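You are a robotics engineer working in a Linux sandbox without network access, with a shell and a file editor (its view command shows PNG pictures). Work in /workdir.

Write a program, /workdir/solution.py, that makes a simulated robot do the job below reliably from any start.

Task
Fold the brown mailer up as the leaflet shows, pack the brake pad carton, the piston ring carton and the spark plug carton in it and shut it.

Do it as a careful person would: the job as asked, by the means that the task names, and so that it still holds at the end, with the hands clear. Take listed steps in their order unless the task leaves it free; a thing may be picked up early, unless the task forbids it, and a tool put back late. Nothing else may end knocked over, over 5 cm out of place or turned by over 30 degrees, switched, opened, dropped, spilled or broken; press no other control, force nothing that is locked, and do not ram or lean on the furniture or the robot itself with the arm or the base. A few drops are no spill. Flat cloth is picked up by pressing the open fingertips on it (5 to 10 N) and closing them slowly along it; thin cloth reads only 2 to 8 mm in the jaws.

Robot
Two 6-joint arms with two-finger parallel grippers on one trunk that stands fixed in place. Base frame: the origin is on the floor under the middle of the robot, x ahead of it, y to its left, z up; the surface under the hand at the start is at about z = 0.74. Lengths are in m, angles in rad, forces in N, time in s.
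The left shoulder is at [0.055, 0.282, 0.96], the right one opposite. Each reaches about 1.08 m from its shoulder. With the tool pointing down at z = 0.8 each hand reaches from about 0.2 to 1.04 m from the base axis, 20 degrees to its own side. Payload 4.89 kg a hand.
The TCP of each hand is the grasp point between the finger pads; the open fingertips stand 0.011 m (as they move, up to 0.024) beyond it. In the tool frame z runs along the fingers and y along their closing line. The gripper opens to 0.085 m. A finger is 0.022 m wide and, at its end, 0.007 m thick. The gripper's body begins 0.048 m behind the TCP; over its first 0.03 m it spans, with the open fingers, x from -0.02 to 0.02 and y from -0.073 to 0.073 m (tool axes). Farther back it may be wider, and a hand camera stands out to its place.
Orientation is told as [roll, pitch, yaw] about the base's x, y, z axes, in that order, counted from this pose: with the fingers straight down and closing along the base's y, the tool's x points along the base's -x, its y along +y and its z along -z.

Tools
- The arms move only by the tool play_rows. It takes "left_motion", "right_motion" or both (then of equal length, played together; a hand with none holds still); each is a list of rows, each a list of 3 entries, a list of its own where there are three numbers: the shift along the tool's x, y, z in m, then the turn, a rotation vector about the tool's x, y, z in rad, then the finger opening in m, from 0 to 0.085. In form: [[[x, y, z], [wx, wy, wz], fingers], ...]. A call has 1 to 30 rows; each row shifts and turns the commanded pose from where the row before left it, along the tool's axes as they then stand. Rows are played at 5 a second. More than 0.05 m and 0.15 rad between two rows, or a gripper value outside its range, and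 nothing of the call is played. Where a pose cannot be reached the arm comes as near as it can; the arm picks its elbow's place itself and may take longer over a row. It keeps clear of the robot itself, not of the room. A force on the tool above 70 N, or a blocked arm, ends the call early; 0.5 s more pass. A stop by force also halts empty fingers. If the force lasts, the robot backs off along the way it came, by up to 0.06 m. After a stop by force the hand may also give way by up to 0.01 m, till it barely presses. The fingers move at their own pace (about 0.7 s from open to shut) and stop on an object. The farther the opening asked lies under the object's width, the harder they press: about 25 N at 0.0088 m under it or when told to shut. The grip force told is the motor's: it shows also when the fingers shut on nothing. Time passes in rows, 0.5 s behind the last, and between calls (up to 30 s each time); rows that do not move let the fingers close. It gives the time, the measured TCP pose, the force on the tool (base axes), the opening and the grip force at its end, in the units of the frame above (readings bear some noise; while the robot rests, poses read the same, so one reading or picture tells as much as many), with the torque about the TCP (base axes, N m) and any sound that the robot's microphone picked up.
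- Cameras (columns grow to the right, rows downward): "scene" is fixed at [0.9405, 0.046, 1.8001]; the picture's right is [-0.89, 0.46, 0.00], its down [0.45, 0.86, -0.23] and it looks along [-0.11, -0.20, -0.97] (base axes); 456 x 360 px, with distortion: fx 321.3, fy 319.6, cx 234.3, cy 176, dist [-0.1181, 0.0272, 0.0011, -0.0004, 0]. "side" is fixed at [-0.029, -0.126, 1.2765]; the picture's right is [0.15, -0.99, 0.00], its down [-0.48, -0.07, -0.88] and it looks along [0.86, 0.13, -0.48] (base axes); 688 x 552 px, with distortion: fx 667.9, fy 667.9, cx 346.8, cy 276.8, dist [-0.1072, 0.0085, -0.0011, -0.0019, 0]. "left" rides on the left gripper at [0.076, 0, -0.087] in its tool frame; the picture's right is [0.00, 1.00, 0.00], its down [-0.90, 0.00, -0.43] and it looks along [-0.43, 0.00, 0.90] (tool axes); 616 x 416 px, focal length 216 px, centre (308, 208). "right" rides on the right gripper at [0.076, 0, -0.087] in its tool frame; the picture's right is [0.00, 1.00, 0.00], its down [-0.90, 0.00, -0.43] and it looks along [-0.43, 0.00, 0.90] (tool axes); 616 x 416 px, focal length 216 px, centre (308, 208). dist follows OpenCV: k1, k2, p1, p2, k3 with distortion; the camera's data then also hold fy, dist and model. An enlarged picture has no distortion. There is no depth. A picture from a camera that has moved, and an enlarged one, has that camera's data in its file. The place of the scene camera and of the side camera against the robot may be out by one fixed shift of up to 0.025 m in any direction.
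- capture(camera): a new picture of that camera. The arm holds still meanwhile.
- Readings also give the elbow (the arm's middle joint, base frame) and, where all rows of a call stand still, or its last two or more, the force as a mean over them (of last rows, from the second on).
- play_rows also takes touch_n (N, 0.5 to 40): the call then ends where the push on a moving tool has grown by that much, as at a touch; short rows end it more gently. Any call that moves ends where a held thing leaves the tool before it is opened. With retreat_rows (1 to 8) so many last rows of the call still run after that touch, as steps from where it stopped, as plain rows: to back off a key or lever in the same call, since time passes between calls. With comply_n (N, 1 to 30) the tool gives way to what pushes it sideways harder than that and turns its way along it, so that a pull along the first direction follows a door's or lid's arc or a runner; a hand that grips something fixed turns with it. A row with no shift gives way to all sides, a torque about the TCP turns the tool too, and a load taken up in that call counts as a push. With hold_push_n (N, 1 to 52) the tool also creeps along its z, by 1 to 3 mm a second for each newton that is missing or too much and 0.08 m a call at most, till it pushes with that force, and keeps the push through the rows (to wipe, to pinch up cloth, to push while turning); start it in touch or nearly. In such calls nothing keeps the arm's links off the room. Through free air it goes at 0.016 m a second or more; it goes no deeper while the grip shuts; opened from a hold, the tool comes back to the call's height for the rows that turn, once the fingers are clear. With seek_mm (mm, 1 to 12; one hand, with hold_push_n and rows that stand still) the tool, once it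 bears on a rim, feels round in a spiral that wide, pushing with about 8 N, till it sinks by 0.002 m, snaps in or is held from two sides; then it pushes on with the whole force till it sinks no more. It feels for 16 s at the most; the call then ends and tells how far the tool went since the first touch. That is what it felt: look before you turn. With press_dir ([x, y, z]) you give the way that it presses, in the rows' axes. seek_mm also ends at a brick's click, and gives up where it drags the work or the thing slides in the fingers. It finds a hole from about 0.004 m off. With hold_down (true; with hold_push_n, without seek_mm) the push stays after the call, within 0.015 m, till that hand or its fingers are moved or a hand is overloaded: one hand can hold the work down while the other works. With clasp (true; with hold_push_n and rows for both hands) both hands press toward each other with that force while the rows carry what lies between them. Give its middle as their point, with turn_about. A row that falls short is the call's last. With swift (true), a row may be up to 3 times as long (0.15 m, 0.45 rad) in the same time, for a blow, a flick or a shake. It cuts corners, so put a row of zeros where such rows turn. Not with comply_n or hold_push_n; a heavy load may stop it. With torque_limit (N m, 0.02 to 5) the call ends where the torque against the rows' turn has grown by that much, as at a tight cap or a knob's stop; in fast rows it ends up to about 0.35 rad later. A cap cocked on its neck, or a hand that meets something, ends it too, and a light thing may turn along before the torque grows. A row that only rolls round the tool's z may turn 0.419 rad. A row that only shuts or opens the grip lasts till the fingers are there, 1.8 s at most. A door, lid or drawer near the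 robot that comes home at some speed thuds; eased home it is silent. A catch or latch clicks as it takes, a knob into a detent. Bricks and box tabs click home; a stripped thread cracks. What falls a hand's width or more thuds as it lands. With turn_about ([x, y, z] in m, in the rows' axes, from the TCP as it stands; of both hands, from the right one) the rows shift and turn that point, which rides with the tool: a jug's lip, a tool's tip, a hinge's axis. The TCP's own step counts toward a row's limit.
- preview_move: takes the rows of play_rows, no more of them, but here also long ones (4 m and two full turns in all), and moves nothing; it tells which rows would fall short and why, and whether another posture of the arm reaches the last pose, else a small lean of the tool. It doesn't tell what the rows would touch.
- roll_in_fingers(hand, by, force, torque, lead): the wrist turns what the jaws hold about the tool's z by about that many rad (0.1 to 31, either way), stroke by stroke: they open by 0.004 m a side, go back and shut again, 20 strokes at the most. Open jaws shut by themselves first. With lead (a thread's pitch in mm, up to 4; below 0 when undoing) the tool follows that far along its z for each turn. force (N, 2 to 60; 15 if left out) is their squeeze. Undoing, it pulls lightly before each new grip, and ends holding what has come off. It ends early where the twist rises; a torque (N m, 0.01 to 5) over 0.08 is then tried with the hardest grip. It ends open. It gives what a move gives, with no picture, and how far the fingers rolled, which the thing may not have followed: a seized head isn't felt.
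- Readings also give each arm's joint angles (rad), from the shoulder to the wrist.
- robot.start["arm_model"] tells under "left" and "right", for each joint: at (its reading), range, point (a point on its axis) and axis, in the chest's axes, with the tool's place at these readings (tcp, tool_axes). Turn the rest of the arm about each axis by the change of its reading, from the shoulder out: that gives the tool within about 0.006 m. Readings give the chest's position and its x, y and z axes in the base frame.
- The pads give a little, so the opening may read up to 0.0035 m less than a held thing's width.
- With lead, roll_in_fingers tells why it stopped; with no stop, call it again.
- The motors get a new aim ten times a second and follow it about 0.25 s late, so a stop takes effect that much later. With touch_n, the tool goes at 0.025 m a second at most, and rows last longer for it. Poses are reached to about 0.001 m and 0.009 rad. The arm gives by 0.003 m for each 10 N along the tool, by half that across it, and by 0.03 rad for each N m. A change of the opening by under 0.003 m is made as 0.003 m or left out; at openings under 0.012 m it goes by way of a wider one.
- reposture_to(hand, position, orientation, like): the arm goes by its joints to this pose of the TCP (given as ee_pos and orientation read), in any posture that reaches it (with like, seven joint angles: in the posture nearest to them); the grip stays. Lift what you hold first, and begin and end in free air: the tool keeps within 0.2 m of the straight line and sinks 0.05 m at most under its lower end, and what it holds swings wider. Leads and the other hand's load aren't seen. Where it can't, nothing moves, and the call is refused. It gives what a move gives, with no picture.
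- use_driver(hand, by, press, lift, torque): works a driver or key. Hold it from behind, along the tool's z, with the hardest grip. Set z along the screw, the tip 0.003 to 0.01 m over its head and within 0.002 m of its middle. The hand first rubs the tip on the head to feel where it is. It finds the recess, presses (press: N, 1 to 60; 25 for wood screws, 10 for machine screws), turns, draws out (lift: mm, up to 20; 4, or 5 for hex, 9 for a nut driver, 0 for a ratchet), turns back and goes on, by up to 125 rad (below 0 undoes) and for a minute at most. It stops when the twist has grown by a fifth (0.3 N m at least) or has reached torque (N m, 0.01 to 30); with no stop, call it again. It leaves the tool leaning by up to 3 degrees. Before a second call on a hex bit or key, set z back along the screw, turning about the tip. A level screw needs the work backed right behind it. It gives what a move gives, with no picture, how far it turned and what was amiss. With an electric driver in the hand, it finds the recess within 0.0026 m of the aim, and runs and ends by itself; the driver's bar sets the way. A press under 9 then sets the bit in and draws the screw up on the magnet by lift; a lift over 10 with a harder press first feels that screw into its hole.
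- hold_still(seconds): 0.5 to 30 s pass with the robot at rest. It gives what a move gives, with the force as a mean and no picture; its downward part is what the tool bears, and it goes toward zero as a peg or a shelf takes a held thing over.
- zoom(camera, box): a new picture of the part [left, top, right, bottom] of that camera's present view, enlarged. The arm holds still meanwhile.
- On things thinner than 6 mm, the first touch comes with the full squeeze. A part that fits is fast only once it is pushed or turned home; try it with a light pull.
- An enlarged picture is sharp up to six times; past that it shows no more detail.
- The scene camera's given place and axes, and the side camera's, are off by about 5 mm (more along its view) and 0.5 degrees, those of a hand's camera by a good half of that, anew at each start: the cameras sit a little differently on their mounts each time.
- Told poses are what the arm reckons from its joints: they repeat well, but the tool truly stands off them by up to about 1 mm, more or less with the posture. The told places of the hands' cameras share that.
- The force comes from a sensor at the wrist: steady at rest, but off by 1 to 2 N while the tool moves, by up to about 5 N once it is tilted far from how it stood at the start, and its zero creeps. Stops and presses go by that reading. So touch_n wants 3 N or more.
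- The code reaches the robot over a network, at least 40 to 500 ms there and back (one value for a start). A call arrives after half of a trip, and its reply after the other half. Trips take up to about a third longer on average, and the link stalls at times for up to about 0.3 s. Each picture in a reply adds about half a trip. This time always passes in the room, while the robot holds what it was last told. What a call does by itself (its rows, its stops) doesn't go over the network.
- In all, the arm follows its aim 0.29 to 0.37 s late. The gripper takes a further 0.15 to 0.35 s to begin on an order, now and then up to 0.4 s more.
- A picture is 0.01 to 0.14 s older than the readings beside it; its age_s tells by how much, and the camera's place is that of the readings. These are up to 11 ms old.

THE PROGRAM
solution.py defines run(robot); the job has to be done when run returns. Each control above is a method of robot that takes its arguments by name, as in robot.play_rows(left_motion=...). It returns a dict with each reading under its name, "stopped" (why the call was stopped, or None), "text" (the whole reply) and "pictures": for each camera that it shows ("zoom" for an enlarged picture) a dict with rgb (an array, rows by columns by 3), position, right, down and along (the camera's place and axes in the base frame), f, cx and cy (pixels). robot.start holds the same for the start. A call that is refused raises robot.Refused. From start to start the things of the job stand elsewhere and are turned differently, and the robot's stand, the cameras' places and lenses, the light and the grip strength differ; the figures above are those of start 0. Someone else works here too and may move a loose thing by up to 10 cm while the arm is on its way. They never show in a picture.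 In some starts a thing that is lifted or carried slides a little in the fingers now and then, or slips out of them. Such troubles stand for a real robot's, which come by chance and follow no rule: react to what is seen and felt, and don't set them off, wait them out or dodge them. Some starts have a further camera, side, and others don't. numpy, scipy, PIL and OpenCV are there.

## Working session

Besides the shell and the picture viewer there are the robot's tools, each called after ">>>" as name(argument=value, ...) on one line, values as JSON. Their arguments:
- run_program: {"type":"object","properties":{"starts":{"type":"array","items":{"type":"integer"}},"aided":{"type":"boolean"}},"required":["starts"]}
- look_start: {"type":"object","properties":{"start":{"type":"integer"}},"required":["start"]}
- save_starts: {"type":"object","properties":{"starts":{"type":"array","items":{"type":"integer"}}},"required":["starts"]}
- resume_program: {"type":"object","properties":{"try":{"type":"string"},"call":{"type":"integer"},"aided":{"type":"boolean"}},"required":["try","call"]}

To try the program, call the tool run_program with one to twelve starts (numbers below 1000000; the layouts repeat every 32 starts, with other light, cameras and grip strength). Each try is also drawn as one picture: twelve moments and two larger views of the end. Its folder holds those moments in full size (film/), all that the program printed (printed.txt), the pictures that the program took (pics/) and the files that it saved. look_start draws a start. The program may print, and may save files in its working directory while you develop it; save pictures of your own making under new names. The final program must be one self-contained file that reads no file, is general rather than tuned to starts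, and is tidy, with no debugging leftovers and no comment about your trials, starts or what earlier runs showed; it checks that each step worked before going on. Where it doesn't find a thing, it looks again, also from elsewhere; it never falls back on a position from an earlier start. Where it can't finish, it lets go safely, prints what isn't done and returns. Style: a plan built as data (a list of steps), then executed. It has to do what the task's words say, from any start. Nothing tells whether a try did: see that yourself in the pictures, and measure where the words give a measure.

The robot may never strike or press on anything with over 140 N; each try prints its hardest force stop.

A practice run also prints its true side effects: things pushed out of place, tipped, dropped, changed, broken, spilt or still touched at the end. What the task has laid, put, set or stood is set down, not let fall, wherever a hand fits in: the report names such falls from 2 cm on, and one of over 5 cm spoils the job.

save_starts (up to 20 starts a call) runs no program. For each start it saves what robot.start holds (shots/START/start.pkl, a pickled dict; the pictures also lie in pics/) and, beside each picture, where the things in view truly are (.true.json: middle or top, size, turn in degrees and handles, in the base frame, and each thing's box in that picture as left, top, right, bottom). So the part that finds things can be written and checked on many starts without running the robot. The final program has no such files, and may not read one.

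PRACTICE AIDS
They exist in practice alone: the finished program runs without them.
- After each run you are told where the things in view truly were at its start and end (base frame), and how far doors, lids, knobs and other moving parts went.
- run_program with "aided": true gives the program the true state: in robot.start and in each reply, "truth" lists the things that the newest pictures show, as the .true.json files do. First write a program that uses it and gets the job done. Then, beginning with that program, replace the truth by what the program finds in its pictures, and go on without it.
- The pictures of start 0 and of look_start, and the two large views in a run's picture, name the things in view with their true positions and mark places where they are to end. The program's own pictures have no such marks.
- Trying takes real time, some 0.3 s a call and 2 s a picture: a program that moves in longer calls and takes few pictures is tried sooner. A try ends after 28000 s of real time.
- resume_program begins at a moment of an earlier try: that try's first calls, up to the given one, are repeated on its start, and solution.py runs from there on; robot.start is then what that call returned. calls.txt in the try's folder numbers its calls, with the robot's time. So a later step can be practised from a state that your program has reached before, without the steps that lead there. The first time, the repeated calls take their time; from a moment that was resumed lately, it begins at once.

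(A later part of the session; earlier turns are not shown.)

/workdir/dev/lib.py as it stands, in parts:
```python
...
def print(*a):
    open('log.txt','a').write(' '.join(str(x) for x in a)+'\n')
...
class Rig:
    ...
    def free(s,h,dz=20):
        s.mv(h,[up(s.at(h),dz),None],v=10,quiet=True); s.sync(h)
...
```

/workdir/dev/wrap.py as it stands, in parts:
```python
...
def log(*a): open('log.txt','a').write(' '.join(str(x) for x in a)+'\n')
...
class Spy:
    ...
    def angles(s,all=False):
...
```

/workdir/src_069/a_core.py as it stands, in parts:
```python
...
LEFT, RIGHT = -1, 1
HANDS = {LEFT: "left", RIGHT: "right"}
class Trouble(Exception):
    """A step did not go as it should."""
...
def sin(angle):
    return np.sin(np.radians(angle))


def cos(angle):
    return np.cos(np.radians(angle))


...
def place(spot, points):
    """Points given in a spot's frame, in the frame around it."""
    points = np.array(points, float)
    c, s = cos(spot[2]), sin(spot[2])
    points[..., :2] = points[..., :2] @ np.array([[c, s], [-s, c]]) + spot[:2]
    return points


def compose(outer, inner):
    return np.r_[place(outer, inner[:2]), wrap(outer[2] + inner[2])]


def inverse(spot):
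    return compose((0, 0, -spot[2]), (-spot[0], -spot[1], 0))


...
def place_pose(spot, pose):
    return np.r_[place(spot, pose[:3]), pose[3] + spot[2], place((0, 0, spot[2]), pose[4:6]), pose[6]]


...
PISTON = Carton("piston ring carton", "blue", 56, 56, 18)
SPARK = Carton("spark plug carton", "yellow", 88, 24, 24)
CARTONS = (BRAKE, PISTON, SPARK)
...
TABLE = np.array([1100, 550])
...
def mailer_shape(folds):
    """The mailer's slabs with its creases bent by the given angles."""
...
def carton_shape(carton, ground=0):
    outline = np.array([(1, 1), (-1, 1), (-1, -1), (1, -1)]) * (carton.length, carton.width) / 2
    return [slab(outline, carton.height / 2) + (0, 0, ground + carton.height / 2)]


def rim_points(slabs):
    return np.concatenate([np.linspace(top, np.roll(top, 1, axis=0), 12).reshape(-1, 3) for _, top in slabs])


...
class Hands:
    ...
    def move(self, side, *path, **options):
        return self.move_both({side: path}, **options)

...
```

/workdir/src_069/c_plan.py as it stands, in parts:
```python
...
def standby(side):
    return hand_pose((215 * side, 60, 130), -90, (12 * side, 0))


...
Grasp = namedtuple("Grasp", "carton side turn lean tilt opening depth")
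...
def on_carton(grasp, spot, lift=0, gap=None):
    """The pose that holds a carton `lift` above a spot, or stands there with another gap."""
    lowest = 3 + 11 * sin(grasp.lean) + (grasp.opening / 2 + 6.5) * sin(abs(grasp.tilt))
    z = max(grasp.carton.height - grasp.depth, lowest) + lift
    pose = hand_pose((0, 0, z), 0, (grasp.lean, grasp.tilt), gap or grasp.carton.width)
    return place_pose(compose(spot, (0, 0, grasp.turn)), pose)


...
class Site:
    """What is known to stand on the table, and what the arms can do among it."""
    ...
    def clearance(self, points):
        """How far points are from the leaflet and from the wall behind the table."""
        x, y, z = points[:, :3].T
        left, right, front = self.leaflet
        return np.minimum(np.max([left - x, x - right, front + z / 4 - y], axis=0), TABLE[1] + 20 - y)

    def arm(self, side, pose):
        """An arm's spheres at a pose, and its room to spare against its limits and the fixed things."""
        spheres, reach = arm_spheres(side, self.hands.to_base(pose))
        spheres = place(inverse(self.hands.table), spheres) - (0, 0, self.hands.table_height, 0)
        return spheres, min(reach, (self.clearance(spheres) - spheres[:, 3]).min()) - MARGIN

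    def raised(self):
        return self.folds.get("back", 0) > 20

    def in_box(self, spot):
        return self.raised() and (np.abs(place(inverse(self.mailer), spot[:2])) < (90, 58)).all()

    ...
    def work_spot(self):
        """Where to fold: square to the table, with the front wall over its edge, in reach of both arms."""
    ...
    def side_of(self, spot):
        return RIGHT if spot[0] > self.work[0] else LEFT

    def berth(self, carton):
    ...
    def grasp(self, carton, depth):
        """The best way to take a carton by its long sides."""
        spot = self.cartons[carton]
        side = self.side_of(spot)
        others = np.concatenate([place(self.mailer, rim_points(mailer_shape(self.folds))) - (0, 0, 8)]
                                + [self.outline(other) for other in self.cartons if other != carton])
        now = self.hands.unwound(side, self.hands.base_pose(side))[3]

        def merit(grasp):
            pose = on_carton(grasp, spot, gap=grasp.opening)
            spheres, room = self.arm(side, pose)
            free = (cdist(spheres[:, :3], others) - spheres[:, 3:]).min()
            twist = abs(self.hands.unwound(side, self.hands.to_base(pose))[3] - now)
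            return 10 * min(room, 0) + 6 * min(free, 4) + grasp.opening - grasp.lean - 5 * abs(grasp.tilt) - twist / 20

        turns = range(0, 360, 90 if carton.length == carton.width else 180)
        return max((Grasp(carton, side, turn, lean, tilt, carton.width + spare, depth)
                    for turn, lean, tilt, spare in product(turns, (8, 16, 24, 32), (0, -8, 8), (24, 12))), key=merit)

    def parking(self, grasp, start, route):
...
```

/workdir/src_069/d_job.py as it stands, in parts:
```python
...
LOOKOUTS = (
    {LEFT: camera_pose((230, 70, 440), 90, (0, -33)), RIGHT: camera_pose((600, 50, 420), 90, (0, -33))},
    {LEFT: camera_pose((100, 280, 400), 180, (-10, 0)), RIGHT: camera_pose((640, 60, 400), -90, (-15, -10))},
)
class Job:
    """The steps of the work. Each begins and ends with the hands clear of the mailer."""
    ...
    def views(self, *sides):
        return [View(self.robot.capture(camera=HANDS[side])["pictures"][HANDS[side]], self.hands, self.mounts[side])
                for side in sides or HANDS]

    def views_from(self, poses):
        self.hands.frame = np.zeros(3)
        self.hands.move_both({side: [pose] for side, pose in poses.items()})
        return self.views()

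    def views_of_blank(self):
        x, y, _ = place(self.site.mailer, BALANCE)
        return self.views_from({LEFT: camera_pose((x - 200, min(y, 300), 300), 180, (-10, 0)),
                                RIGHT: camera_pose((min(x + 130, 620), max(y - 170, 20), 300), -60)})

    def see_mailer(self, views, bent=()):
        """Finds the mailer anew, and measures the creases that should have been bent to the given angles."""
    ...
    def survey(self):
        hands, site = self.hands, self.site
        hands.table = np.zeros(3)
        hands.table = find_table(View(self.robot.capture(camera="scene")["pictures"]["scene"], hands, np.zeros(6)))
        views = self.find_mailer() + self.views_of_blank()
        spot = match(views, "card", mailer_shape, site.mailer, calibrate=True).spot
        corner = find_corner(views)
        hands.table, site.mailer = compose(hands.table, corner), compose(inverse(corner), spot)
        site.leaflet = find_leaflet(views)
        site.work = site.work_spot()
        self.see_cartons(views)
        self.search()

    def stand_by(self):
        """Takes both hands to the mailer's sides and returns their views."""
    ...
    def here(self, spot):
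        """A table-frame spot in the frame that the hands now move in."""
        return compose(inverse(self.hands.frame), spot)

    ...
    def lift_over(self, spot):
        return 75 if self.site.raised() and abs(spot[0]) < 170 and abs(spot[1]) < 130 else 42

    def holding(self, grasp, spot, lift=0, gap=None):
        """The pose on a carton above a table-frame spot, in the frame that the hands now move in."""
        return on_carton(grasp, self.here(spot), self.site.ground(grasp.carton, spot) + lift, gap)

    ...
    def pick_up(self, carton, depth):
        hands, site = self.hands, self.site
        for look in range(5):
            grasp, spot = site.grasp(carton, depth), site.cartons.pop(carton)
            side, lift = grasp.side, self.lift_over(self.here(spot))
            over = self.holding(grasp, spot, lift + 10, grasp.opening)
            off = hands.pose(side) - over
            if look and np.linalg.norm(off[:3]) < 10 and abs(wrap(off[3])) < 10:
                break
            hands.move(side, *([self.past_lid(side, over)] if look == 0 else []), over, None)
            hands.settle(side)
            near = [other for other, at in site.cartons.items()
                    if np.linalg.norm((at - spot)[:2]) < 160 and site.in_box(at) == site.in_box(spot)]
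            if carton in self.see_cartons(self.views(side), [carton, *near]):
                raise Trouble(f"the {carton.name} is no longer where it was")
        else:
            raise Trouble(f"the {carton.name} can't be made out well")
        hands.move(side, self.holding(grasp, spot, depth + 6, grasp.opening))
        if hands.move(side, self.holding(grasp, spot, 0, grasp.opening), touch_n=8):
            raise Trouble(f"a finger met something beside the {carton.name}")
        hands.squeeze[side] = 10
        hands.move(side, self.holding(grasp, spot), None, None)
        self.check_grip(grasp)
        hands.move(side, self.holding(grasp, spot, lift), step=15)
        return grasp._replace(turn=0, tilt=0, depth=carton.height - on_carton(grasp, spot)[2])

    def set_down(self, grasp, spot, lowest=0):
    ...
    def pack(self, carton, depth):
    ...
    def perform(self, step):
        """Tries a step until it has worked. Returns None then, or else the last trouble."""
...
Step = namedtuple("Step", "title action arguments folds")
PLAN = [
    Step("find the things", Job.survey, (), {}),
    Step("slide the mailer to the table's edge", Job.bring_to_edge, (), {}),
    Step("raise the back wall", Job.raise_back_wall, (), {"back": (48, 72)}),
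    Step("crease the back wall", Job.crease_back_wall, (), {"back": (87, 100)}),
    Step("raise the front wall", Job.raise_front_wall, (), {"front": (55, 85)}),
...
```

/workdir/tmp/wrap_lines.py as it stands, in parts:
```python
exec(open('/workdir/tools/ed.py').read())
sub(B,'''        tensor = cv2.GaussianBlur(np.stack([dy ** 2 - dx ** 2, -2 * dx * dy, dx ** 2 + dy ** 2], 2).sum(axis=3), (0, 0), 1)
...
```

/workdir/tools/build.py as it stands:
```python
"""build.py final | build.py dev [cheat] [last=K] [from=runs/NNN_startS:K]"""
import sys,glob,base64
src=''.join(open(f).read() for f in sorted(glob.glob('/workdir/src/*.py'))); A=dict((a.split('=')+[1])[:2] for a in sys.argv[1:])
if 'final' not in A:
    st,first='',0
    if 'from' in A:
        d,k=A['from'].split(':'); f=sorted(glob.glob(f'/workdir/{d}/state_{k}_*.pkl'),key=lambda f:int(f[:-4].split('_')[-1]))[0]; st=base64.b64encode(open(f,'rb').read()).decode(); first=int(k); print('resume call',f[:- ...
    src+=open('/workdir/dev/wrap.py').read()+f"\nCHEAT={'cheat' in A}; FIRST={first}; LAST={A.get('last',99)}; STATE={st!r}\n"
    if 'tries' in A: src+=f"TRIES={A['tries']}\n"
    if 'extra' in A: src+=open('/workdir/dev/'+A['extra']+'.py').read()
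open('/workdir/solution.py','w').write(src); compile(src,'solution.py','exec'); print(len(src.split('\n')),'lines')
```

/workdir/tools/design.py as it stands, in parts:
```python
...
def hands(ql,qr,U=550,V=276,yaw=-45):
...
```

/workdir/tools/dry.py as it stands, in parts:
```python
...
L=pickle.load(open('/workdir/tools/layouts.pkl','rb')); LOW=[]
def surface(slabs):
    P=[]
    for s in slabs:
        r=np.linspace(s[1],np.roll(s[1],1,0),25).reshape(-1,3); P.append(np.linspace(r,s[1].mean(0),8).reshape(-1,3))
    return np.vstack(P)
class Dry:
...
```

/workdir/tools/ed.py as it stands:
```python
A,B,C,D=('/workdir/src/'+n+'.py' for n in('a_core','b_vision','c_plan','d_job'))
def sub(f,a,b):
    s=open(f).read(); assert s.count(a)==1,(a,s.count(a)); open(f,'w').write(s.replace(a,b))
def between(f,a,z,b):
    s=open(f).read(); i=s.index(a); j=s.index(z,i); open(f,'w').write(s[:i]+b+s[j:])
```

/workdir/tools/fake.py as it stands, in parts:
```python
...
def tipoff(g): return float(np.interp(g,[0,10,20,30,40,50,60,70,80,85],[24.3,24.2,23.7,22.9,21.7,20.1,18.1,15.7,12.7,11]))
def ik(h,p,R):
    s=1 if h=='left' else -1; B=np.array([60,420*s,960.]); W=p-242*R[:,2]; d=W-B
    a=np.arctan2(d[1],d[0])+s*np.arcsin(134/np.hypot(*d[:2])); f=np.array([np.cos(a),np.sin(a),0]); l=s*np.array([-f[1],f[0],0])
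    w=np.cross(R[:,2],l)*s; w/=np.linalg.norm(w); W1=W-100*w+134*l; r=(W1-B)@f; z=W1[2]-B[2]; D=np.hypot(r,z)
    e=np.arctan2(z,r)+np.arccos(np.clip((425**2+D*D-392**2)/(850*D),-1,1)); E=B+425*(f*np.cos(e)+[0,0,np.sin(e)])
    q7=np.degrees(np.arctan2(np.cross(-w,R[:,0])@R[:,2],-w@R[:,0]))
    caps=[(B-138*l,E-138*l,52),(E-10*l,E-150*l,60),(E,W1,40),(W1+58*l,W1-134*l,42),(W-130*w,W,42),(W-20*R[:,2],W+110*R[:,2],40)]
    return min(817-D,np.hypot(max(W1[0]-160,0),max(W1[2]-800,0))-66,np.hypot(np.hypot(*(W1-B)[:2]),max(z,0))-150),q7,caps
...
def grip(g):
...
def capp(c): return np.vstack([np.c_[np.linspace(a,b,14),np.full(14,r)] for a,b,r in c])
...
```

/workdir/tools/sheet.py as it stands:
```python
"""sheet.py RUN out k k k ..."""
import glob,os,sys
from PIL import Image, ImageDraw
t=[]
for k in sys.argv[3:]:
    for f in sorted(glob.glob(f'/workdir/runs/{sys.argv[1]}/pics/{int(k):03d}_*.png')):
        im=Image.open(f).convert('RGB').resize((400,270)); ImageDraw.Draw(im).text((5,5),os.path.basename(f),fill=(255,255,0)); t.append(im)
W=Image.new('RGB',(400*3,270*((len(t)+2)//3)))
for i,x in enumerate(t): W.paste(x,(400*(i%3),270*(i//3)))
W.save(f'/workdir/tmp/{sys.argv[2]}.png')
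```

>>> resume_program(try="070_start2049", call=10)

```text
start 2049: the program ran to its end; ended at 26 s after 3 calls; force stops 0; side effects: none; picture: runs/072_start2049/film.png
truly, at the start (base frame, m): brown mailer middle [0.68, -0.186, 0.741], turned -33.0 degrees; brake pad carton middle [0.608, 0.158, 0.751], turned 9.0 degrees; brown mailer inside top [0.682, -0.182, 0.743], turned -33.0 degrees; piston ring carton middle [0.839, 0.118, 0.749], turned 52.0 degrees; spark plug carton middle [0.993, -0.36, 0.752], turned -145.0 degrees; brown mailer right front ear middle [0.735, -0.323, 0.741], turned to -0.0 degrees (shut 90.0, open 0.0); brown mailer front wall middle [0.633, -0.257, 0.741], turned to 0.0 degrees (shut 90.0, open 0.0); brown mailer right outer wall middle [0.784, -0.254, 0.741], turned to -0.0 degrees (shut 90.0, open 0.0); brown mailer left front ear middle [0.533, -0.19, 0.741], turned to -0.0 degrees (shut 90.0, open 0.0); brown mailer right wall top middle [0.809, -0.271, 0.741], turned to 0.0 degrees (shut 90.0, open 0.0); brown mailer right inner wall middle [0.834, -0.287, 0.741], turned to 0.0 degrees (shut 90.0, open 0.0); brown mailer left lid wing middle [0.685, 0.016, 0.741], turned to 0.0 degrees (shut 90.0, open 0.0); brown mailer left outer wall middle [0.575, -0.117, 0.741], turned to -0.0 degrees (shut 90.0, open 0.0); brown mailer left back ear middle [0.625, -0.049, 0.741], turned to 0.0 degrees (shut 90.0, open 0.0); brown mailer right back ear middle [0.827, -0.182, 0.741], turned to 0.0 degrees (shut 90.0, open 0.0); brown mailer left wall top middle [0.55, -0.101, 0.741], turned to 0.0 degrees (shut 90.0, open 0.0)
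truly, at the end (base frame, m): brown mailer middle [0.68, -0.186, 0.741], turned -33.0 degrees; brake pad carton middle [0.608, 0.158, 0.751], turned 9.0 degrees; brown mailer inside top [0.682, -0.182, 0.743], turned -33.0 degrees; piston ring carton middle [0.912, 0.104, 0.749], turned 53.0 degrees; spark plug carton middle [0.993, -0.36, 0.752], turned -145.0 degrees; brown mailer tuck flap middle [0.817, 0.023, 0.741], turned to -0.0 degrees (shut 90.0, open 0.0); brown mailer lid middle [0.773, -0.044, 0.741], turned to -0.0 degrees (shut 90.0, open 0.0); brown mailer right lid wing middle [0.863, -0.101, 0.741], turned to 0.0 degrees (shut 90.0, open 0.0); brown mailer left lid wing middle [0.685, 0.016, 0.741], turned to 0.0 degrees (shut 90.0, open 0.0); brown mailer back wall middle [0.727, -0.114, 0.741], turned to -0.0 degrees (shut 90.0, open 0.0); brown mailer right back ear middle [0.827, -0.182, 0.741], turned to 0.0 degrees (shut 90.0, open 0.0); brown mailer left back ear middle [0.625, -0.049, 0.741], turned to 0.0 degrees (shut 90.0, open 0.0); brown mailer right outer wall middle [0.784, -0.254, 0.741], turned to -0.0 degrees (shut 90.0, open 0.0); brown mailer right wall top middle [0.809, -0.271, 0.741], turned to 0.0 degrees (shut 90.0, open 0.0); brown mailer left outer wall middle [0.575, -0.117, 0.741], turned to -0.0 degrees (shut 90.0, open 0.0); brown mailer right inner wall middle [0.834, -0.287, 0.741], turned to 0.0 degrees (shut 90.0, open 0.0)
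truly, parts that move: brown mailer right front ear turns from 90 (shut) to 0 (open) degrees: -0 at the start, -0 to -0 on the way, -0 at the end; brown mailer front wall turns from 90 (shut) to 0 (open) degrees: 0 at the start, 0 to 0 on the way, 0 at the end; brown mailer right outer wall turns from 90 (shut) to 0 (open) degrees: -0 at the start, -0 to -0 on the way, -0 at the end; brown mailer left front ear turns from 90 (shut) to 0 (open) degrees: -0 at the start, -0 to -0 on the way, -0 at the end; brown mailer right wall top turns from 90 (shut) to 0 (open) degrees: 0 at the start, 0 to 0 on the way, 0 at the end; brown mailer right inner wall turns from 90 (shut) to 0 (open) degrees: 0 at the start, 0 to 0 on the way, 0 at the end; brown mailer left lid wing turns from 90 (shut) to 0 (open) degrees: 0 at the start, 0 to 0 on the way, 0 at the end; brown mailer left outer wall turns from 90 (shut) to 0 (open) degrees: -0 at the start, -0 to -0 on the way, -0 at the end
time: 24.6
left_ee_pos: [0.845, 0.134, 0.8048]
left_orientation: [-0.004, -0.098, 0.97]
left_contact_force: [19.5, 37.9, -8.2]
left_ft_torque: [-1.47, 0.87, 1.24]
left_finger_gap: 0.0792
left_finger_force: 0.1
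left_joint angles: [0.215, 0.995, 0.0, 0.969, 2.004, 1.66, 1.183]
left_elbow: [0.407, 0.3371, 1.192]
right_ee_pos: [0.8982, 0.0716, 0.8231]
right_orientation: [0.007, -0.426, 0.998]
right_contact_force: [-18.8, -38.3, 9.6]
right_ft_torque: [1.33, 0.08, 2.07]
right_finger_gap: 0.0831
right_finger_force: 7.8
right_joint angles: [0.325, 1.222, 0.0, 0.593, 2.152, 1.306, -0.628]
right_elbow: [0.436, -0.286, 1.1049]
right hand out of reach, approached as far as the arm can: row 11 (row 11: the arm would meet the other arm; short by 0.023 m and 0.035 rad)
right joints allow a turn about the tool's z of: [0.0, -0.175]
chest position: [-0.0002, -0.0002, 0.9601]
chest axes: [[1.0, 0.0001, 0.0], [-0.0001, 1.0, 0.0], [0.0, 0.0, 1.0]]
head pan, tilt: [-0.007, 0.812]
```

```bash
cd /workdir && python3 tools/build.py final; ls -d runs/072*; ls runs/072*/pics | grep png; python3 tools/sheet.py $(basename runs/072*) f2049b 1 2 3
```

```text
1618 lines
runs/072_start2049
015_side.png
016_right.png
017_scene.pngTraceback (most recent call last):
    fh = fp.fileno()
         ^^^^^^^^^
AttributeError: '_idat' object has no attribute 'fileno'

During handling of the above exception, another exception occurred:

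Traceback (most recent call last):
  File "/workdir/tools/sheet.py", line 10, in <module>
    W.save(f'/workdir/tmp/{sys.argv[2]}.png')
    ~~~~~~^^^^^^^^^^^^^^^^^^^^^^^^^^^^^^^^^^^
ValueError: cannot write empty image
```

View /workdir/tmp/f2049b.png

```text
The path /workdir/tmp/f2049b.png does not exist. Please provide a valid path.
```

```bash
cd /workdir; cat tools/dry.py; cat tools/dryall.sh; nproc; ls tools shots | head -80 | tr '\n' ' '
```

```text
"""dry run of src/*.py on true layouts. usage: dry.py START...   env ALL=1, STEPS=n"""
import sys,os,pickle,time,glob,types
sys.path[:0]=['/workdir/tools']
import fake as F
from scipy.spatial import cKDTree
exec(compile(''.join(open(f).read() for f in sorted(glob.glob('/workdir/src/*.py'))),'sol','exec'))
np.set_printoptions(precision=0,suppress=True,linewidth=200)
L=pickle.load(open('/workdir/tools/layouts.pkl','rb')); LOW=[]
def surface(slabs):
    P=[]
    for s in slabs:
        r=np.linspace(s[1],np.roll(s[1],1,0),25).reshape(-1,3); P.append(np.linspace(r,s[1].mean(0),8).reshape(-1,3))
    return np.vstack(P)
class Dry:
    class Refused(Exception): pass
    def __init__(s,st):
        s.start=pickle.load(open(f'/workdir/shots/{st}/start.pkl','rb')); s.t=s.n=0
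        s.P={h:[np.array(s.start[h+'_ee_pos'])*1000,Rotation.from_euler('xyz',s.start[h+'_orientation']).as_matrix()@F.R0,85] for h in('left','right')}
    def play_rows(s,left_motion=None,right_motion=None,**kw):
        M={h:m for h,m in(('left',left_motion),('right',right_motion)) if m}; s.n+=1; W=dict(reach=999,q7=999,hands=999,fixed=999,mailer=999,carton=999); stop=None
        site=s.job.site; H=s.job.hands; T=lambda p:place(inverse(H.table),p[:,:3])-(0,0,740)
        f=sys._getframe(1); names=[]
        while f:
            if f.f_code.co_name not in('move','move_both','hold_down','ease_off','<module>','perform','run','attempt','main'): names.append(f.f_code.co_name+':'+str(f.f_lineno))
            f=f.f_back
        mt=cKDTree(place(site.mailer,surface(mailer_shape(site.folds)))); ct=cKDTree(np.vstack([place(sp,surface(carton_shape(c))) for c,sp in site.cartons.items()]))
        for i in range(len(next(iter(M.values())))):
            s.t+=.2; C={}; G={}
            for side,h in HANDS.items():
                p,R,g=s.P[h]
                if h in M:
                    d,w,g=M[h][i]; assert np.linalg.norm(d)<=.05 and np.linalg.norm(w)<=.15 and 0<=g<=.085,(d,w,g)
                    p=p+R@np.array(d)*1000; R=R@Rotation.from_rotvec(w).as_matrix(); g=g*1000+H.squeeze[side]
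                    z=(p+R[:,2]*F.tipoff(g))[2]-11*abs(R[2,0])
                    if 'touch_n' in kw and z<740: stop='touch'; p=p+(0,0,740-z)
                    s.P[h]=[p,R,g]
                m,q7,c=F.ik(h,p,R); C[h]=F.capp(c); G[h]=p+F.grip(g)[::3]@R.T
                if h in M:
                    g_=T(G[h])
                    for k,v in dict(reach=m,q7=175-abs(q7),fixed=min(site.clearance(g_).min(),(site.clearance(T(C[h]))-C[h][:,3]).min()),mailer=mt.query(g_,distance_upper_bound=40)[0].min(),carton=ct.query(g_,distance_upper_bound=40)[0].min()).items(): W[k]=min(W[k],v)
                    if s.index in range(2,9): LOW.append(place(inverse(site.mailer),g_[g_[:,2]<34]))
            d=cKDTree(G['left']).query(G['right'],distance_upper_bound=60)[0].min()
            for a,b in(('left','right'),('right','left')): d=min(d,(cKDTree(G[a]).query(C[b][:,:3])[0]-C[b][:,3]).min())
            d=min(d,(cdist(C['left'][:,:3],C['right'][:,:3])-C['left'][:,None,3]-C['right'][None,:,3]).min()); W['hands']=min(W['hands'],d)
            if stop: break
        s.t+=.8; fn=names[0].split(':')[0]
        bad=W['reach']<15 or W['q7']<5 or W['hands']<20 or W['fixed']<14 or W['carton']<6 and fn not in('pick_up','set_down','pack','park','push','carry_in') and s.index<10 or W['mailer']<2.5 and fn in('stand_by','views_from')
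        if bad or os.environ.get('ALL'): print(f'  #{s.n} t{s.t:.0f}','<'.join(names[:2]),*[f'{k} {v:.0f}' for k,v in W.items() if v<40])
        r=dict(s.start); r.update(text='click',stopped=stop,time=s.t)
        for h,(p,R,g) in s.P.items(): r[h+'_ee_pos']=list(p/1000); r[h+'_orientation']=list(Rotation.from_matrix(R@F.R0).as_euler('xyz')); r[h+'_finger_gap']=max(g,2)/1000
        return r
def main(st,layout=None):
    l=layout or L[st]; rob=Dry(st); job=rob.job=Job(rob); site=job.site
    job.hands.table=l['table']; site.leaflet=l['leaflet']; site.mailer=l['spots']['brown mailer']; site.cartons={c:l['spots'][c.name] for c in CARTONS}
    true=dict(site.cartons); job.views=lambda *a:[]; job.see_mailer=lambda v,b=():site.folds.update(b)
    def sc(*a): true.update(site.cartons); site.cartons.update(true); return []
    job.see_cartons=sc; ps=job.push
    job.push=lambda side,c,st,x:(ps(side,c,st,x),site.cartons.update({c:compose(site.mailer,(x,3,-90))}))
    site.work=site.work_spot(); out=[]; t=time.time(); print(st,place((0,0,45),l['table'][:2]),site.mailer,'work',site.work[0])
    sl,pk,gr=job.slide,job.park,site.grasp
    job.slide=lambda h,sp:(out.append('S:'+''.join({63:'b',-63:'f',233:'t',122:'W'}[round(v[0][1])]+'*'*(v[2]>0) for v in h.values())+f'{sp[-1]}'),sl(h,sp))
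    job.park=lambda c,r:(pk(c,r),out.append('P'+c.colour[0]))
    def g2(*a):
        g=gr(*a); t=f'{g.carton.colour}:{g.lean},{g.tilt},+{g.opening-g.carton.width}'
        if t not in out and (g.lean>8 or g.tilt or g.opening-g.carton.width<20): out.append(t)
        return g
    site.grasp=g2; rob.index=0
    job.views_from(LOOKOUTS[0]); job.views_of_blank()
    try:
        for rob.index,step in list(enumerate(PLAN))[1:int(os.environ.get('STEPS',99))]:
            e=job.perform(step)
            if e: raise e
    except Trouble as e: print('  TROUBLE',e)
    print('   ',*out,'| calls',rob.n,'time',round(rob.t),'cpu',round(time.time()-t))
if __name__=='__main__':
    for a in sys.argv[1:]: main(int(a))
    if LOW: pickle.dump(np.vstack(LOW),open('/workdir/tmp/low.pkl','wb'))
#!/bin/bash
cd /workdir; (python3 tools/dry.py $(seq 0 15) > tmp/a.txt 2>&1 & python3 tools/dry.py $(seq 16 31) > tmp/b.txt 2>&1; wait); cat tmp/a.txt tmp/b.txt | tr -s ' ' | sed 's/\. / /g; s/, /,/g' > tmp/all.txt
2
shots: 0 1 10 100 101 102 103 104 105 106 107 108 109 11 110 111 112 113 114 115 116 117 118 119 12 13 14 15 16 17 18 19 2 20 21 22 23 24 25 26 27 28 29 3 30 31 4 5 6 7 8 9  tools: brief.sh build.py col.py design.py dry.py dryall.sh ed.py fake.py last.sh layouts.pkl layouts.py lk.py looks.py mk.py montage.py rect.py sheet.py t_cart.py t_corner.py t_fold.py t_mail.py t_surv.py t_table.py tables.py tables2.py 
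```

```bash
cd /workdir && cat > tmp/reachmap.py <<'EOF'
import sys; sys.path[:0]=['/workdir/tools']
from dry import *
for st in range(32):
    l=L[st]; rob=Dry(st); job=rob.job=Job(rob); site=job.site
    job.hands.table=l['table']; site.leaflet=l['leaflet']; site.mailer=l['spots']['brown mailer']; site.work=site.work_spot()
    print(st,l['table'],'leaf',l['leaflet'],'work',site.work[0],*[l['spots'][c.name][:2] for c in CARTONS])
    if st in (1,30):
        for y in range(510,29,-60):
            row=''
            for x in range(30,1000,30):
                r={s:max(site.arm(s,on_carton(Grasp(PISTON,s,t,lean,0,80,14),np.array([x,y,20.]),gap=80))[1] for t in (0,180) for lean in(8,16,24,32)) for s in HANDS}
                row+='B' if min(r.values())>0 else 'L' if r[LEFT]>0 else 'R' if r[RIGHT]>0 else '.'
            print('   ',y,row)
EOF
python3 tmp/reachmap.py | tr -s ' ' | sed 's/\. / /g;s/\.\]/]/g'
```

```text
0 [318 106 -45] leaf [ 644 1068 329] work 325.0 [141 247] [311 416] [669 229]
1 [318 35 -45] leaf [ 576 1068 317] work 350.0 [118 292] [310 427] [757 198]
 510 .................................
 450 LLLLLLLLLLLL.....................
 390 BBBBBBBBBBBBBBBBB................
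 330 BBBBBBBBBBBBBBBBBB...............
 270 BBBBBBBBBBBBBBBBBB...............
 210 BBBBBBBBBBBBBBBBBBRRRRRRRRRR.....
 150 BBBBBBBBBBBBBBBBBBRRRRRRRRRRRR...
 90 BBBBBBBBBBBBBBBBBBRRRRRRRRRRRRRR.
 30 BBBBBBBBBBBBBBBBBBRRRRRRRRRRRRRRR
2 [318 106 -45] leaf [ 577 1060 317] work 325.0 [214 391] [ 57 248] [728 174]
3 [354 71 -45] leaf [ 648 1068 325] work 275.0 [127 163] [247 416] [732 73]
4 [247 35 -45] leaf [ 565 1064 314] work 430.0 [113 203] [291 424] [643 225]
5 [318 106 -45] leaf [ 608 1068 301] work 325.0 [ 91 109] [ 87 313] [694 106]
6 [318 35 -45] leaf [ 632 1068 313] work 350.0 [209 410] [171 166] [734 140]
7 [354 0 -45] leaf [ 596 1068 357] work 300.0 [ 67 301] [ 45 155] [682 147]
8 [354 71 -45] leaf [ 616 1064 333] work 275.0 [126 101] [156 372] [767 133]
9 [318 106 -45] leaf [ 664 1068 313] work 325.0 [ 90 189] [153 348] [718 166]
10 [247 35 -45] leaf [ 600 1068 345] work 450.0 [241 468] [277 356] [689 307]
11 [247 35 -45] leaf [ 616 1068 310] work 450.0 [157 243] [146 120] [735 103]
12 [318 106 -45] leaf [ 652 1068 273] work 325.0 [132 382] [114 268] [748 181]
13 [318 106 -45] leaf [ 564 1064 257] work 310.0 [123 219] [206 387] [774 133]
14 [318 106 -45] leaf [ 596 1068 277] work 325.0 [177 227] [222 312] [769 129]
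15 [318 106 -45] leaf [ 588 1068 273] work 325.0 [174 324] [ 85 152] [705 153]
16 [318 106 -45] leaf [ 544 1056 256] work 340.0 [171 266] [140 368] [742 124]
17 [318 106 -45] leaf [ 604 1068 337] work 325.0 [112 248] [180 355] [808 183]
18 [318 106 -45] leaf [ 652 1068 269] work 325.0 [154 366] [128 75] [650 63]
19 [247 35 -45] leaf [ 584 1068 293] work 395.0 [216 387] [123 284] [649 204]
20 [318 35 -45] leaf [ 616 1068 349] work 350.0 [133 273] [ 91 168] [793 232]
21 [354 0 -45] leaf [ 624 1068 337] work 300.0 [111 263] [213 394] [625 236]
22 [247 35 -45] leaf [ 644 1068 313] work 420.0 [146 179] [204 354] [776 210]
23 [354 71 -45] leaf [ 584 1068 293] work 275.0 [127 215] [212 326] [778 98]
24 [283 71 -45] leaf [ 576 1068 297] work 400.0 [114 186] [157 410] [721 191]
25 [354 0 -45] leaf [ 616 1068 321] work 300.0 [116 165] [105 347] [686 130]
26 [318 -35 -45] leaf [ 624 1068 337] work 350.0 [205 326] [154 207] [603 277]
27 [354 0 -45] leaf [ 644 1068 325] work 300.0 [ 80 195] [139 460] [771 173]
28 [318 106 -45] leaf [ 624 1068 329] work 325.0 [120 177] [100 283] [650 230]
29 [318 35 -45] leaf [ 616 1068 257] work 350.0 [101 168] [270 380] [694 186]
30 [354 141 -45] leaf [ 624 1068 313] work 285.0 [ 94 287] [279 417] [742 209]
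 510 .................................
 450 LLLLLLLLLLLLLLLLL................
 390 LLLLLLLLLLLLLLLLLL...............
 330 LLLBBBBBBBBBBBBBLL...............
 270 BBBBBBBBBBBBBBBBBBBR.............
 210 BBBBBBBBBBBBBBBBBBBBRRRRRR.......
 150 BBBBBBBBBBBBBBBBBBBBRRRRRRRR.....
 90 BBBBBBBBBBBBBBBBBBBBRRRRRRRRRRR..
 30 BBBBBBBBBBBBBBBBBBBBRRRRRRRRRRRRR
31 [247 35 -45] leaf [ 604 1068 345] work 420.0 [ 49 114] [228 330] [656 279]
```

```bash
cd /workdir && cat > tools/drymove.py <<'EOF'
"""drymove.py park|pack N START... : dry runs in which a carton is moved by up to 10 cm as the hand comes; prints what would touch"""
import sys,copy; sys.path[:0]=['/workdir/tools']
from dry import *
import dry
FOLDED={'back':89,'front':89,**{f'{h} {p}':90 for h in('left','right') for p in('front ear','back ear','wall','rim','lining')}}
class Sim(Dry):
    def play_rows(s,left_motion=None,right_motion=None,**kw):
        M={h:m for h,m in(('left',left_motion),('right',right_motion)) if m}; s.n+=1; W=dict(reach=999,q7=999,hands=999,fixed=999,mailer=999,carton=999); stop=None
        site=s.job.site; H=s.job.hands; T=lambda p:place(inverse(H.table),p[:,:3])-(0,0,740)
        f=sys._getframe(1)
        while f.f_code.co_name in('move','move_both'): f=f.f_back
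        fn=f.f_code.co_name
        mt=cKDTree(place(site.mailer,surface(mailer_shape(site.folds)))) if site.raised() else None
        oc=[place(sp,surface(carton_shape(c))) for c,sp in s.true.items() if c!=s.subject and not site.in_box(sp)]; ct=cKDTree(np.vstack(oc)) if oc else None
        for i in range(len(next(iter(M.values())))):
            s.t+=.2; C={}; G={}
            for side,h in HANDS.items():
                p,R,g=s.P[h]
                if h in M:
                    d,w,g=M[h][i]; p=p+R@np.array(d)*1000; R=R@Rotation.from_rotvec(w).as_matrix(); g=g*1000+H.squeeze[side]
                    z=(p+R[:,2]*F.tipoff(g))[2]-11*abs(R[2,0])
                    if 'touch_n' in kw and z<740: stop='touch'; p=p+(0,0,740-z)
                    s.P[h]=[p,R,g]
                m,q7,c=F.ik(h,p,R); C[h]=F.capp(c); G[h]=p+F.grip(g)[::3]@R.T
                if h in M:
                    g_=T(G[h])
                    if H.squeeze[side] and fn in('carry_in','park'):
                        c=s.subject; a=R[:,0]*(1,1,0); a/=np.linalg.norm(a); tip=p+R[:,2]*F.tipoff(g)-(0,0,5)
                        g_=np.vstack([g_,T(np.array([tip+a*u*c.length/2+R[:,1]*v*c.width/2 for u in np.linspace(-1,1,9) for v in(-1,0,1)]))])
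                    for k,v in dict(reach=m,q7=175-abs(q7),fixed=min(site.clearance(g_).min(),(site.clearance(T(C[h]))-C[h][:,3]).min()),
                                    mailer=min(mt.query(g_,distance_upper_bound=40)[0].min(),(mt.query(T(C[h]))[0]-C[h][:,3]).min()) if mt and fn not in('push','set_down') else 99,
                                    carton=ct.query(g_,distance_upper_bound=40)[0].min() if ct else 99).items(): W[k]=min(W[k],v)
            d=cKDTree(G['left']).query(G['right'],distance_upper_bound=60)[0].min()
            for a,b in(('left','right'),('right','left')): d=min(d,(cKDTree(G[a]).query(C[b][:,:3])[0]-C[b][:,3]).min())
            d=min(d,(cdist(C['left'][:,:3],C['right'][:,:3])-C['left'][:,None,3]-C['right'][None,:,3]).min()); W['hands']=min(W['hands'],d)
            if stop: break
        s.bad+=[f'{fn}:{f.f_lineno} {k} {W[k]:.0f}' for k,lim in dict(reach=0,q7=0,hands=15,fixed=0,mailer=3,carton=2).items() if W[k]<lim]
        r=dict(s.start); r.update(text='click',stopped=stop,time=s.t)
        for h,(p,R,g) in s.P.items(): r[h+'_ee_pos']=list(p/1000); r[h+'_orientation']=list(Rotation.from_matrix(R@F.R0).as_euler('xyz')); r[h+'_finger_gap']=max(g,2)/1000
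        return r
def displaced(site,true,c,rng):
    M=place(site.mailer,surface(mailer_shape(site.folds))); M=M[M[:,2]<60][:,:2]
    O=np.vstack([M]+[place(sp,surface(carton_shape(o)))[:,:2] for o,sp in true.items() if o!=c])
    for _ in range(200):
        a=rng.uniform(0,360); sp=true[c]+np.r_[rng.uniform(50,100)*np.r_[cos(a),sin(a)],rng.uniform(-15,15)]
        P=place(sp,rim_points(carton_shape(c)))*(1,1,0)
        if (P[:,:2]>15).all() and (P[:,:2]<TABLE-15).all() and site.clearance(P).min()>15 and cdist(P[:,:2],O).min()>15: return sp
    return true[c]
def make(st,rng,cartons=None):
    l=L[st]; rob=Sim(st); job=rob.job=Job(rob); site=job.site; rob.bad=[]; rob.subject=None; rob.move=None; rob.moved=''
    job.hands.table=l['table']; site.leaflet=l['leaflet']; site.mailer=l['spots']['brown mailer']; site.work=site.work_spot()
    true=rob.true=dict(cartons or {c:l['spots'][c.name] for c in CARTONS}); site.cartons=dict(true)
    job.views=lambda *a:[]
    def sm(v,b=()): site.folds.update(b); job.hands.frame=site.mailer
    job.see_mailer=sm
    def sc(v,cs=CARTONS):
        if rob.move is not None and rob.move in(rob.subject,'any') and sys._getframe(1).f_code.co_name=='pick_up':
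            c=rob.subject; true[c]=displaced(site,true,c,rng); rob.move=None; rob.moved=f'{c.colour} -> {true[c]} rel {true[c][:2]-site.work[:2]}'
        site.cartons.update({c:true[c] for c in cs}); return []
    job.see_cartons=sc; pu,sd,ps=job.pick_up,job.set_down,job.push
    def p2(c,*a): rob.subject=c; return pu(c,*a)
    def s2(g,sp,*a): sd(g,sp,*a); true[g.carton]=sp; rob.subject=None
    job.pick_up,job.set_down=p2,s2
    job.push=lambda side,c,st,x:true.update({c:compose(site.mailer,(x,3,-90))})
    job.views_from(LOOKOUTS[0]); job.views_of_blank(); rob.bad=[]
    return rob,job,site
def fold(rob,job,site):
    site.mailer=site.work+(0,3,0); b=list(rob.bad); job.stand_by(); rob.bad=b; site.folds=dict(FOLDED)
if __name__=='__main__':
    mode,N=sys.argv[1],int(sys.argv[2]); n=k=0
    for st in map(int,sys.argv[3:]):
        if mode=='pack':
            rob,job,site=make(st,None); job.perform(PLAN[1]); parked=dict(rob.true)
        for i in range(N):
            rng=np.random.default_rng([st,i])
            if mode=='pack':
                rob,job,site=make(st,rng,parked); fold(rob,job,site); c,depth=PLAN[9+i%3].arguments; rob.move=c
                e=job.perform(Step('',Job.carry_in,(c,depth,0),{}))
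            else:
                rob,job,site=make(st,rng); rob.move='any' if i%2 else SPARK; e=job.perform(PLAN[1]); rob.move=None
                if not rob.moved: continue
                fold(rob,job,site)
                for step in PLAN[9:12]: e=e or job.perform(step)
            n+=1
            if e or rob.bad: k+=1; print(st,i,rob.moved,'|',e or '',*rob.bad[:4],flush=True)
    print('flagged',k,'of',n)
EOF
cat > tools/sweep.sh <<'EOF'
#!/bin/bash
cd /workdir; export OMP_NUM_THREADS=1 OPENBLAS_NUM_THREADS=1
(python3 tools/drymove.py $1 $2 $(seq 0 15) > tmp/a.txt 2>&1 & python3 tools/drymove.py $1 $2 $(seq 16 31) > tmp/b.txt 2>&1; wait); cat tmp/a.txt tmp/b.txt | tr -s ' ' | sed 's/\. / /g; s/\.\]/]/g; s/\[ /[/g' > tmp/sweep_$1.txt
EOF
chmod +x tools/sweep.sh; time tools/sweep.sh pack 12; cut -c1-170 tmp/sweep_pack.txt | head -70
```

```text
0 3 blue -> [353 398 -95] rel [28 325] | pick_up:1167 hands 7 pick_up:1175 hands 7 pick_up:1176 hands 9 pick_up:1176 mailer -1
2 8 yellow -> [755 221 146] rel [430 148] | pick_up:1167 reach -3 pick_up:1181 reach -1 carry_in:1432 reach -1
3 0 blue -> [283 487 -81] rel [8 414] | pick_up:1167 reach -7 pick_up:1167 hands -8 pick_up:1167 mailer -10 pick_up:1175 reach -7
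3 3 blue -> [283 495 -75] rel [8 422] | pick_up:1167 reach -8 pick_up:1167 hands -21 pick_up:1167 mailer -19 pick_up:1175 reach -9
3 9 blue -> [299 445 -76] rel [24 372] | pick_up:1167 hands 4 pick_up:1175 hands 2 pick_up:1176 hands 2 pick_up:1179 hands 2
7 7 red -> [82 404 -91] rel [-218 331] | pick_up:1176 carton 2
8 8 yellow -> [793 177 148] rel [518 104] | pick_up:1167 reach -11 pick_up:1175 reach -10 pick_up:1176 reach -9 pick_up:1179 reach -9
10 7 red -> [157 423 -153] rel [-293 350] | pick_up:1176 carton 2
13 8 yellow -> [853 166 -38] rel [543 93] | pick_up:1167 reach -19 pick_up:1175 reach -16 pick_up:1176 reach -16 pick_up:1179 reach -15
flagged 9 of 192
20 5 yellow -> [865 254 -162] rel [515 181] | pick_up:1167 reach -1 pick_up:1175 reach -1 pick_up:1176 reach -2 pick_up:1179 reach -0
20 11 yellow -> [812 310 -167] rel [462 237] | pick_up:1167 reach -15 pick_up:1175 reach -15 pick_up:1176 reach -16 pick_up:1179 reach -14
27 5 yellow -> [821 176 112] rel [521 103] | pick_up:1167 reach -2 pick_up:1175 reach -1 pick_up:1176 reach -1 pick_up:1179 reach -0
27 8 yellow -> [831 241 137] rel [531 168] | pick_up:1167 reach -95 pick_up:1175 reach -92 pick_up:1176 reach -91 pick_up:1179 reach -91
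30 3 blue -> [321 396 -82] rel [36 323] | pick_up:1167 hands -0 pick_up:1167 mailer 3 pick_up:1175 hands -20 pick_up:1175 mailer -4
30 6 blue -> [304 410 -97] rel [19 337] | pick_up:1167 hands -16 pick_up:1167 mailer -22 pick_up:1175 hands -26 pick_up:1175 mailer -17
flagged 6 of 192
real	4m45.225s
user	9m20.247s
sys	0m0.564s
```

```bash
cd /workdir && cat > tmp/e1.py <<'EOF'
exec(open('/workdir/tools/ed.py').read())
sub(C,'''        return RIGHT if spot[0] > self.work[0] else LEFT
''','''        """The hand that serves a spot. What lies behind the mailer is the left hand's, whose way is free."""
        x, y = place(inverse(self.work), spot[:2])
        return RIGHT if x > 0.4 * y else LEFT
''')
sub(C,'''        return max((Grasp(carton, side, turn, lean, tilt, carton.width + spare, depth)
                    for turn, lean, tilt, spare in product(turns, (8, 16, 24, 32), (0, -8, 8), (24, 12))), key=merit)
''','''        ways = product(turns, (8, 16, 24, 32, 40), (0, -8, 8, -16, 16), (carton.width + 24, carton.width + 12))
        return max((Grasp(carton, side, *way, depth) for way in ways), key=merit)
''')
sub(D,'''        hands, site = self.hands, self.site
        for look in range(5):
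            grasp, spot = site.grasp(carton, depth), site.cartons.pop(carton)
            side, lift = grasp.side, self.lift_over(self.here(spot))
''','''        hands, site = self.hands, self.site
        side = site.side_of(site.cartons[carton])
        for look in range(5):
            grasp, spot = site.grasp(carton, depth), site.cartons.pop(carton)
            lift = self.lift_over(self.here(spot))
''')
sub(D,'''                raise Trouble(f"the {carton.name} is no longer where it was")
''','''                raise Trouble(f"the {carton.name} is no longer where it was")
            if site.side_of(site.cartons[carton]) != side:
                raise Trouble(f"the {carton.name} now lies on the other hand's side")
''')
sub(D,'''        self.hands.frame = np.zeros(3)
        grasp = self.pick_up(carton, 17)
''','''        self.hands.frame = np.zeros(3)
        idle = -self.site.side_of(self.site.cartons[carton])
        self.hands.move(idle, place_pose(self.site.work, standby(idle)))
        grasp = self.pick_up(carton, 17)
''')
EOF
python3 tmp/e1.py && time tools/sweep.sh pack 12; cut -c1-170 tmp/sweep_pack.txt | head -40
```

```text
7 7 red -> [82 404 -91] rel [-218 331] | pick_up:1181 carton 2
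10 7 red -> [157 423 -153] rel [-293 350] | pick_up:1181 carton 2
flagged 2 of 192
27 8 yellow -> [831 241 137] rel [531 168] | pick_up:1170 reach -60 pick_up:1180 reach -58 pick_up:1181 reach -58 pick_up:1184 reach -57
flagged 1 of 192
real	4m31.335s
user	8m53.075s
sys	0m0.481s
```

```bash
cd /workdir && time tools/sweep.sh park 6; cut -c1-190 tmp/sweep_park.txt | head -50
```

```text
flagged 0 of 63
flagged 0 of 54
real	6m27.189s
user	12m40.135s
sys	0m0.390s
```

```bash
cd /workdir; for f in $(grep -l "slipped from" runs/0[4-7]*/log.txt); do grep -B1 "slipped from" $f | grep "^#" | cut -c1-150 | sed "s|^|$(dirname $f | cut -c6-) |"; done | tail -30; ls runs/068_start50 | grep state_1
cat > dev/xlean.py <<'EOF'

def _trial(self):
    site,hands=self.site,self.hands
    self.see_mailer(self.stand_by()); base=Site.grasp
    for lean,tilt,spare,pack in((8,16,24,0),(24,-16,12,0),(40,0,24,0),(40,16,12,0),(40,-16,24,1)):
        Site.grasp=lambda s,c,d:base(s,c,d)._replace(lean=lean,tilt=tilt,opening=c.width+spare)
        log('TRIAL',lean,tilt,spare)
        if pack: self.pack(SPARK,10); break
        g=self.pick_up(SPARK,10); spot=compose(site.mailer,(270,20,-90))
        hands.move(RIGHT,self.holding(g,spot,42),self.holding(g,spot,20),step=30); self.views(RIGHT); log('   held',self.robot.angles(), self.robot.T[SPARK.name].get('tilt'))
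        self.set_down(g,spot)
PLAN[11]=Step('trial',_trial,(),{})
EOF
python3 tools/build.py dev from=runs/068_start50:11 last=11 tries=1 extra=xlean
```

```text
051_start4 #143 pack L -27,3,49.8 F-0,0,1 g45.6 ERR-0,-0,7 | pis@-30,3,180z12 >> LEFT-TOOL row 27 (left 
053_start4 #164 carry_in L -257,28,51.6 F-0,1,1 g42.0 ERR-229,25,8 | bra@-291,84,-127z11 >> LEFT-TOOL row 8 (left h
056_start30 #27 park L 231,453,44.5 F1,0,0 g45.5 ERR1,-2,22 | pis@-245,276,72z9 >> LEFT-TOOL row 7 (left h
058_start24 #193 pick_up L -354,185,45.8 F1,-0,-0 g41.7 | bra@-353,185,-90z11 >> LEFT-TOOL row 3 (left h
062_start40 #14 park L 80,323,45.7 F0,-0,0 g41.9 ERR24,-131,22 | bra@-282,-4,28z11 >> LEFT-TOOL row 9 (left h
062_start43 #26 pick_up R 734,105,49.2 F-1,0,0 g13.7 | spa@297,53,-113z12 >> LEFT-TOOL row 3 (right 
068_start49 #160 carry_in L -95,-2,76.1 F-1,-0,0 g45.6 ERR-73,-5,33 | pis@-165,-6,180z9 >> LEFT-TOOL row 19 (left 
068_start49 #232 pick_up R 466,134,56.3 F-0,-0,0 g14.3 | spa@467,133,-87z12 >> LEFT-TOOL row 3 (right 
068_start49 #252 carry_in R 333,53,59.9 F0,-1,1 g13.6 ERR334,50,6 | spa@395,89,-87z12 >> LEFT-TOOL row 7 (right 
state_10_183.pkl
state_11_204.pkl
state_12_219.pkl
state_13_228.pkl
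state_14_237.pkl
state_15_252.pkl
state_1_7.pkl
resume call 204
1740 lines
```

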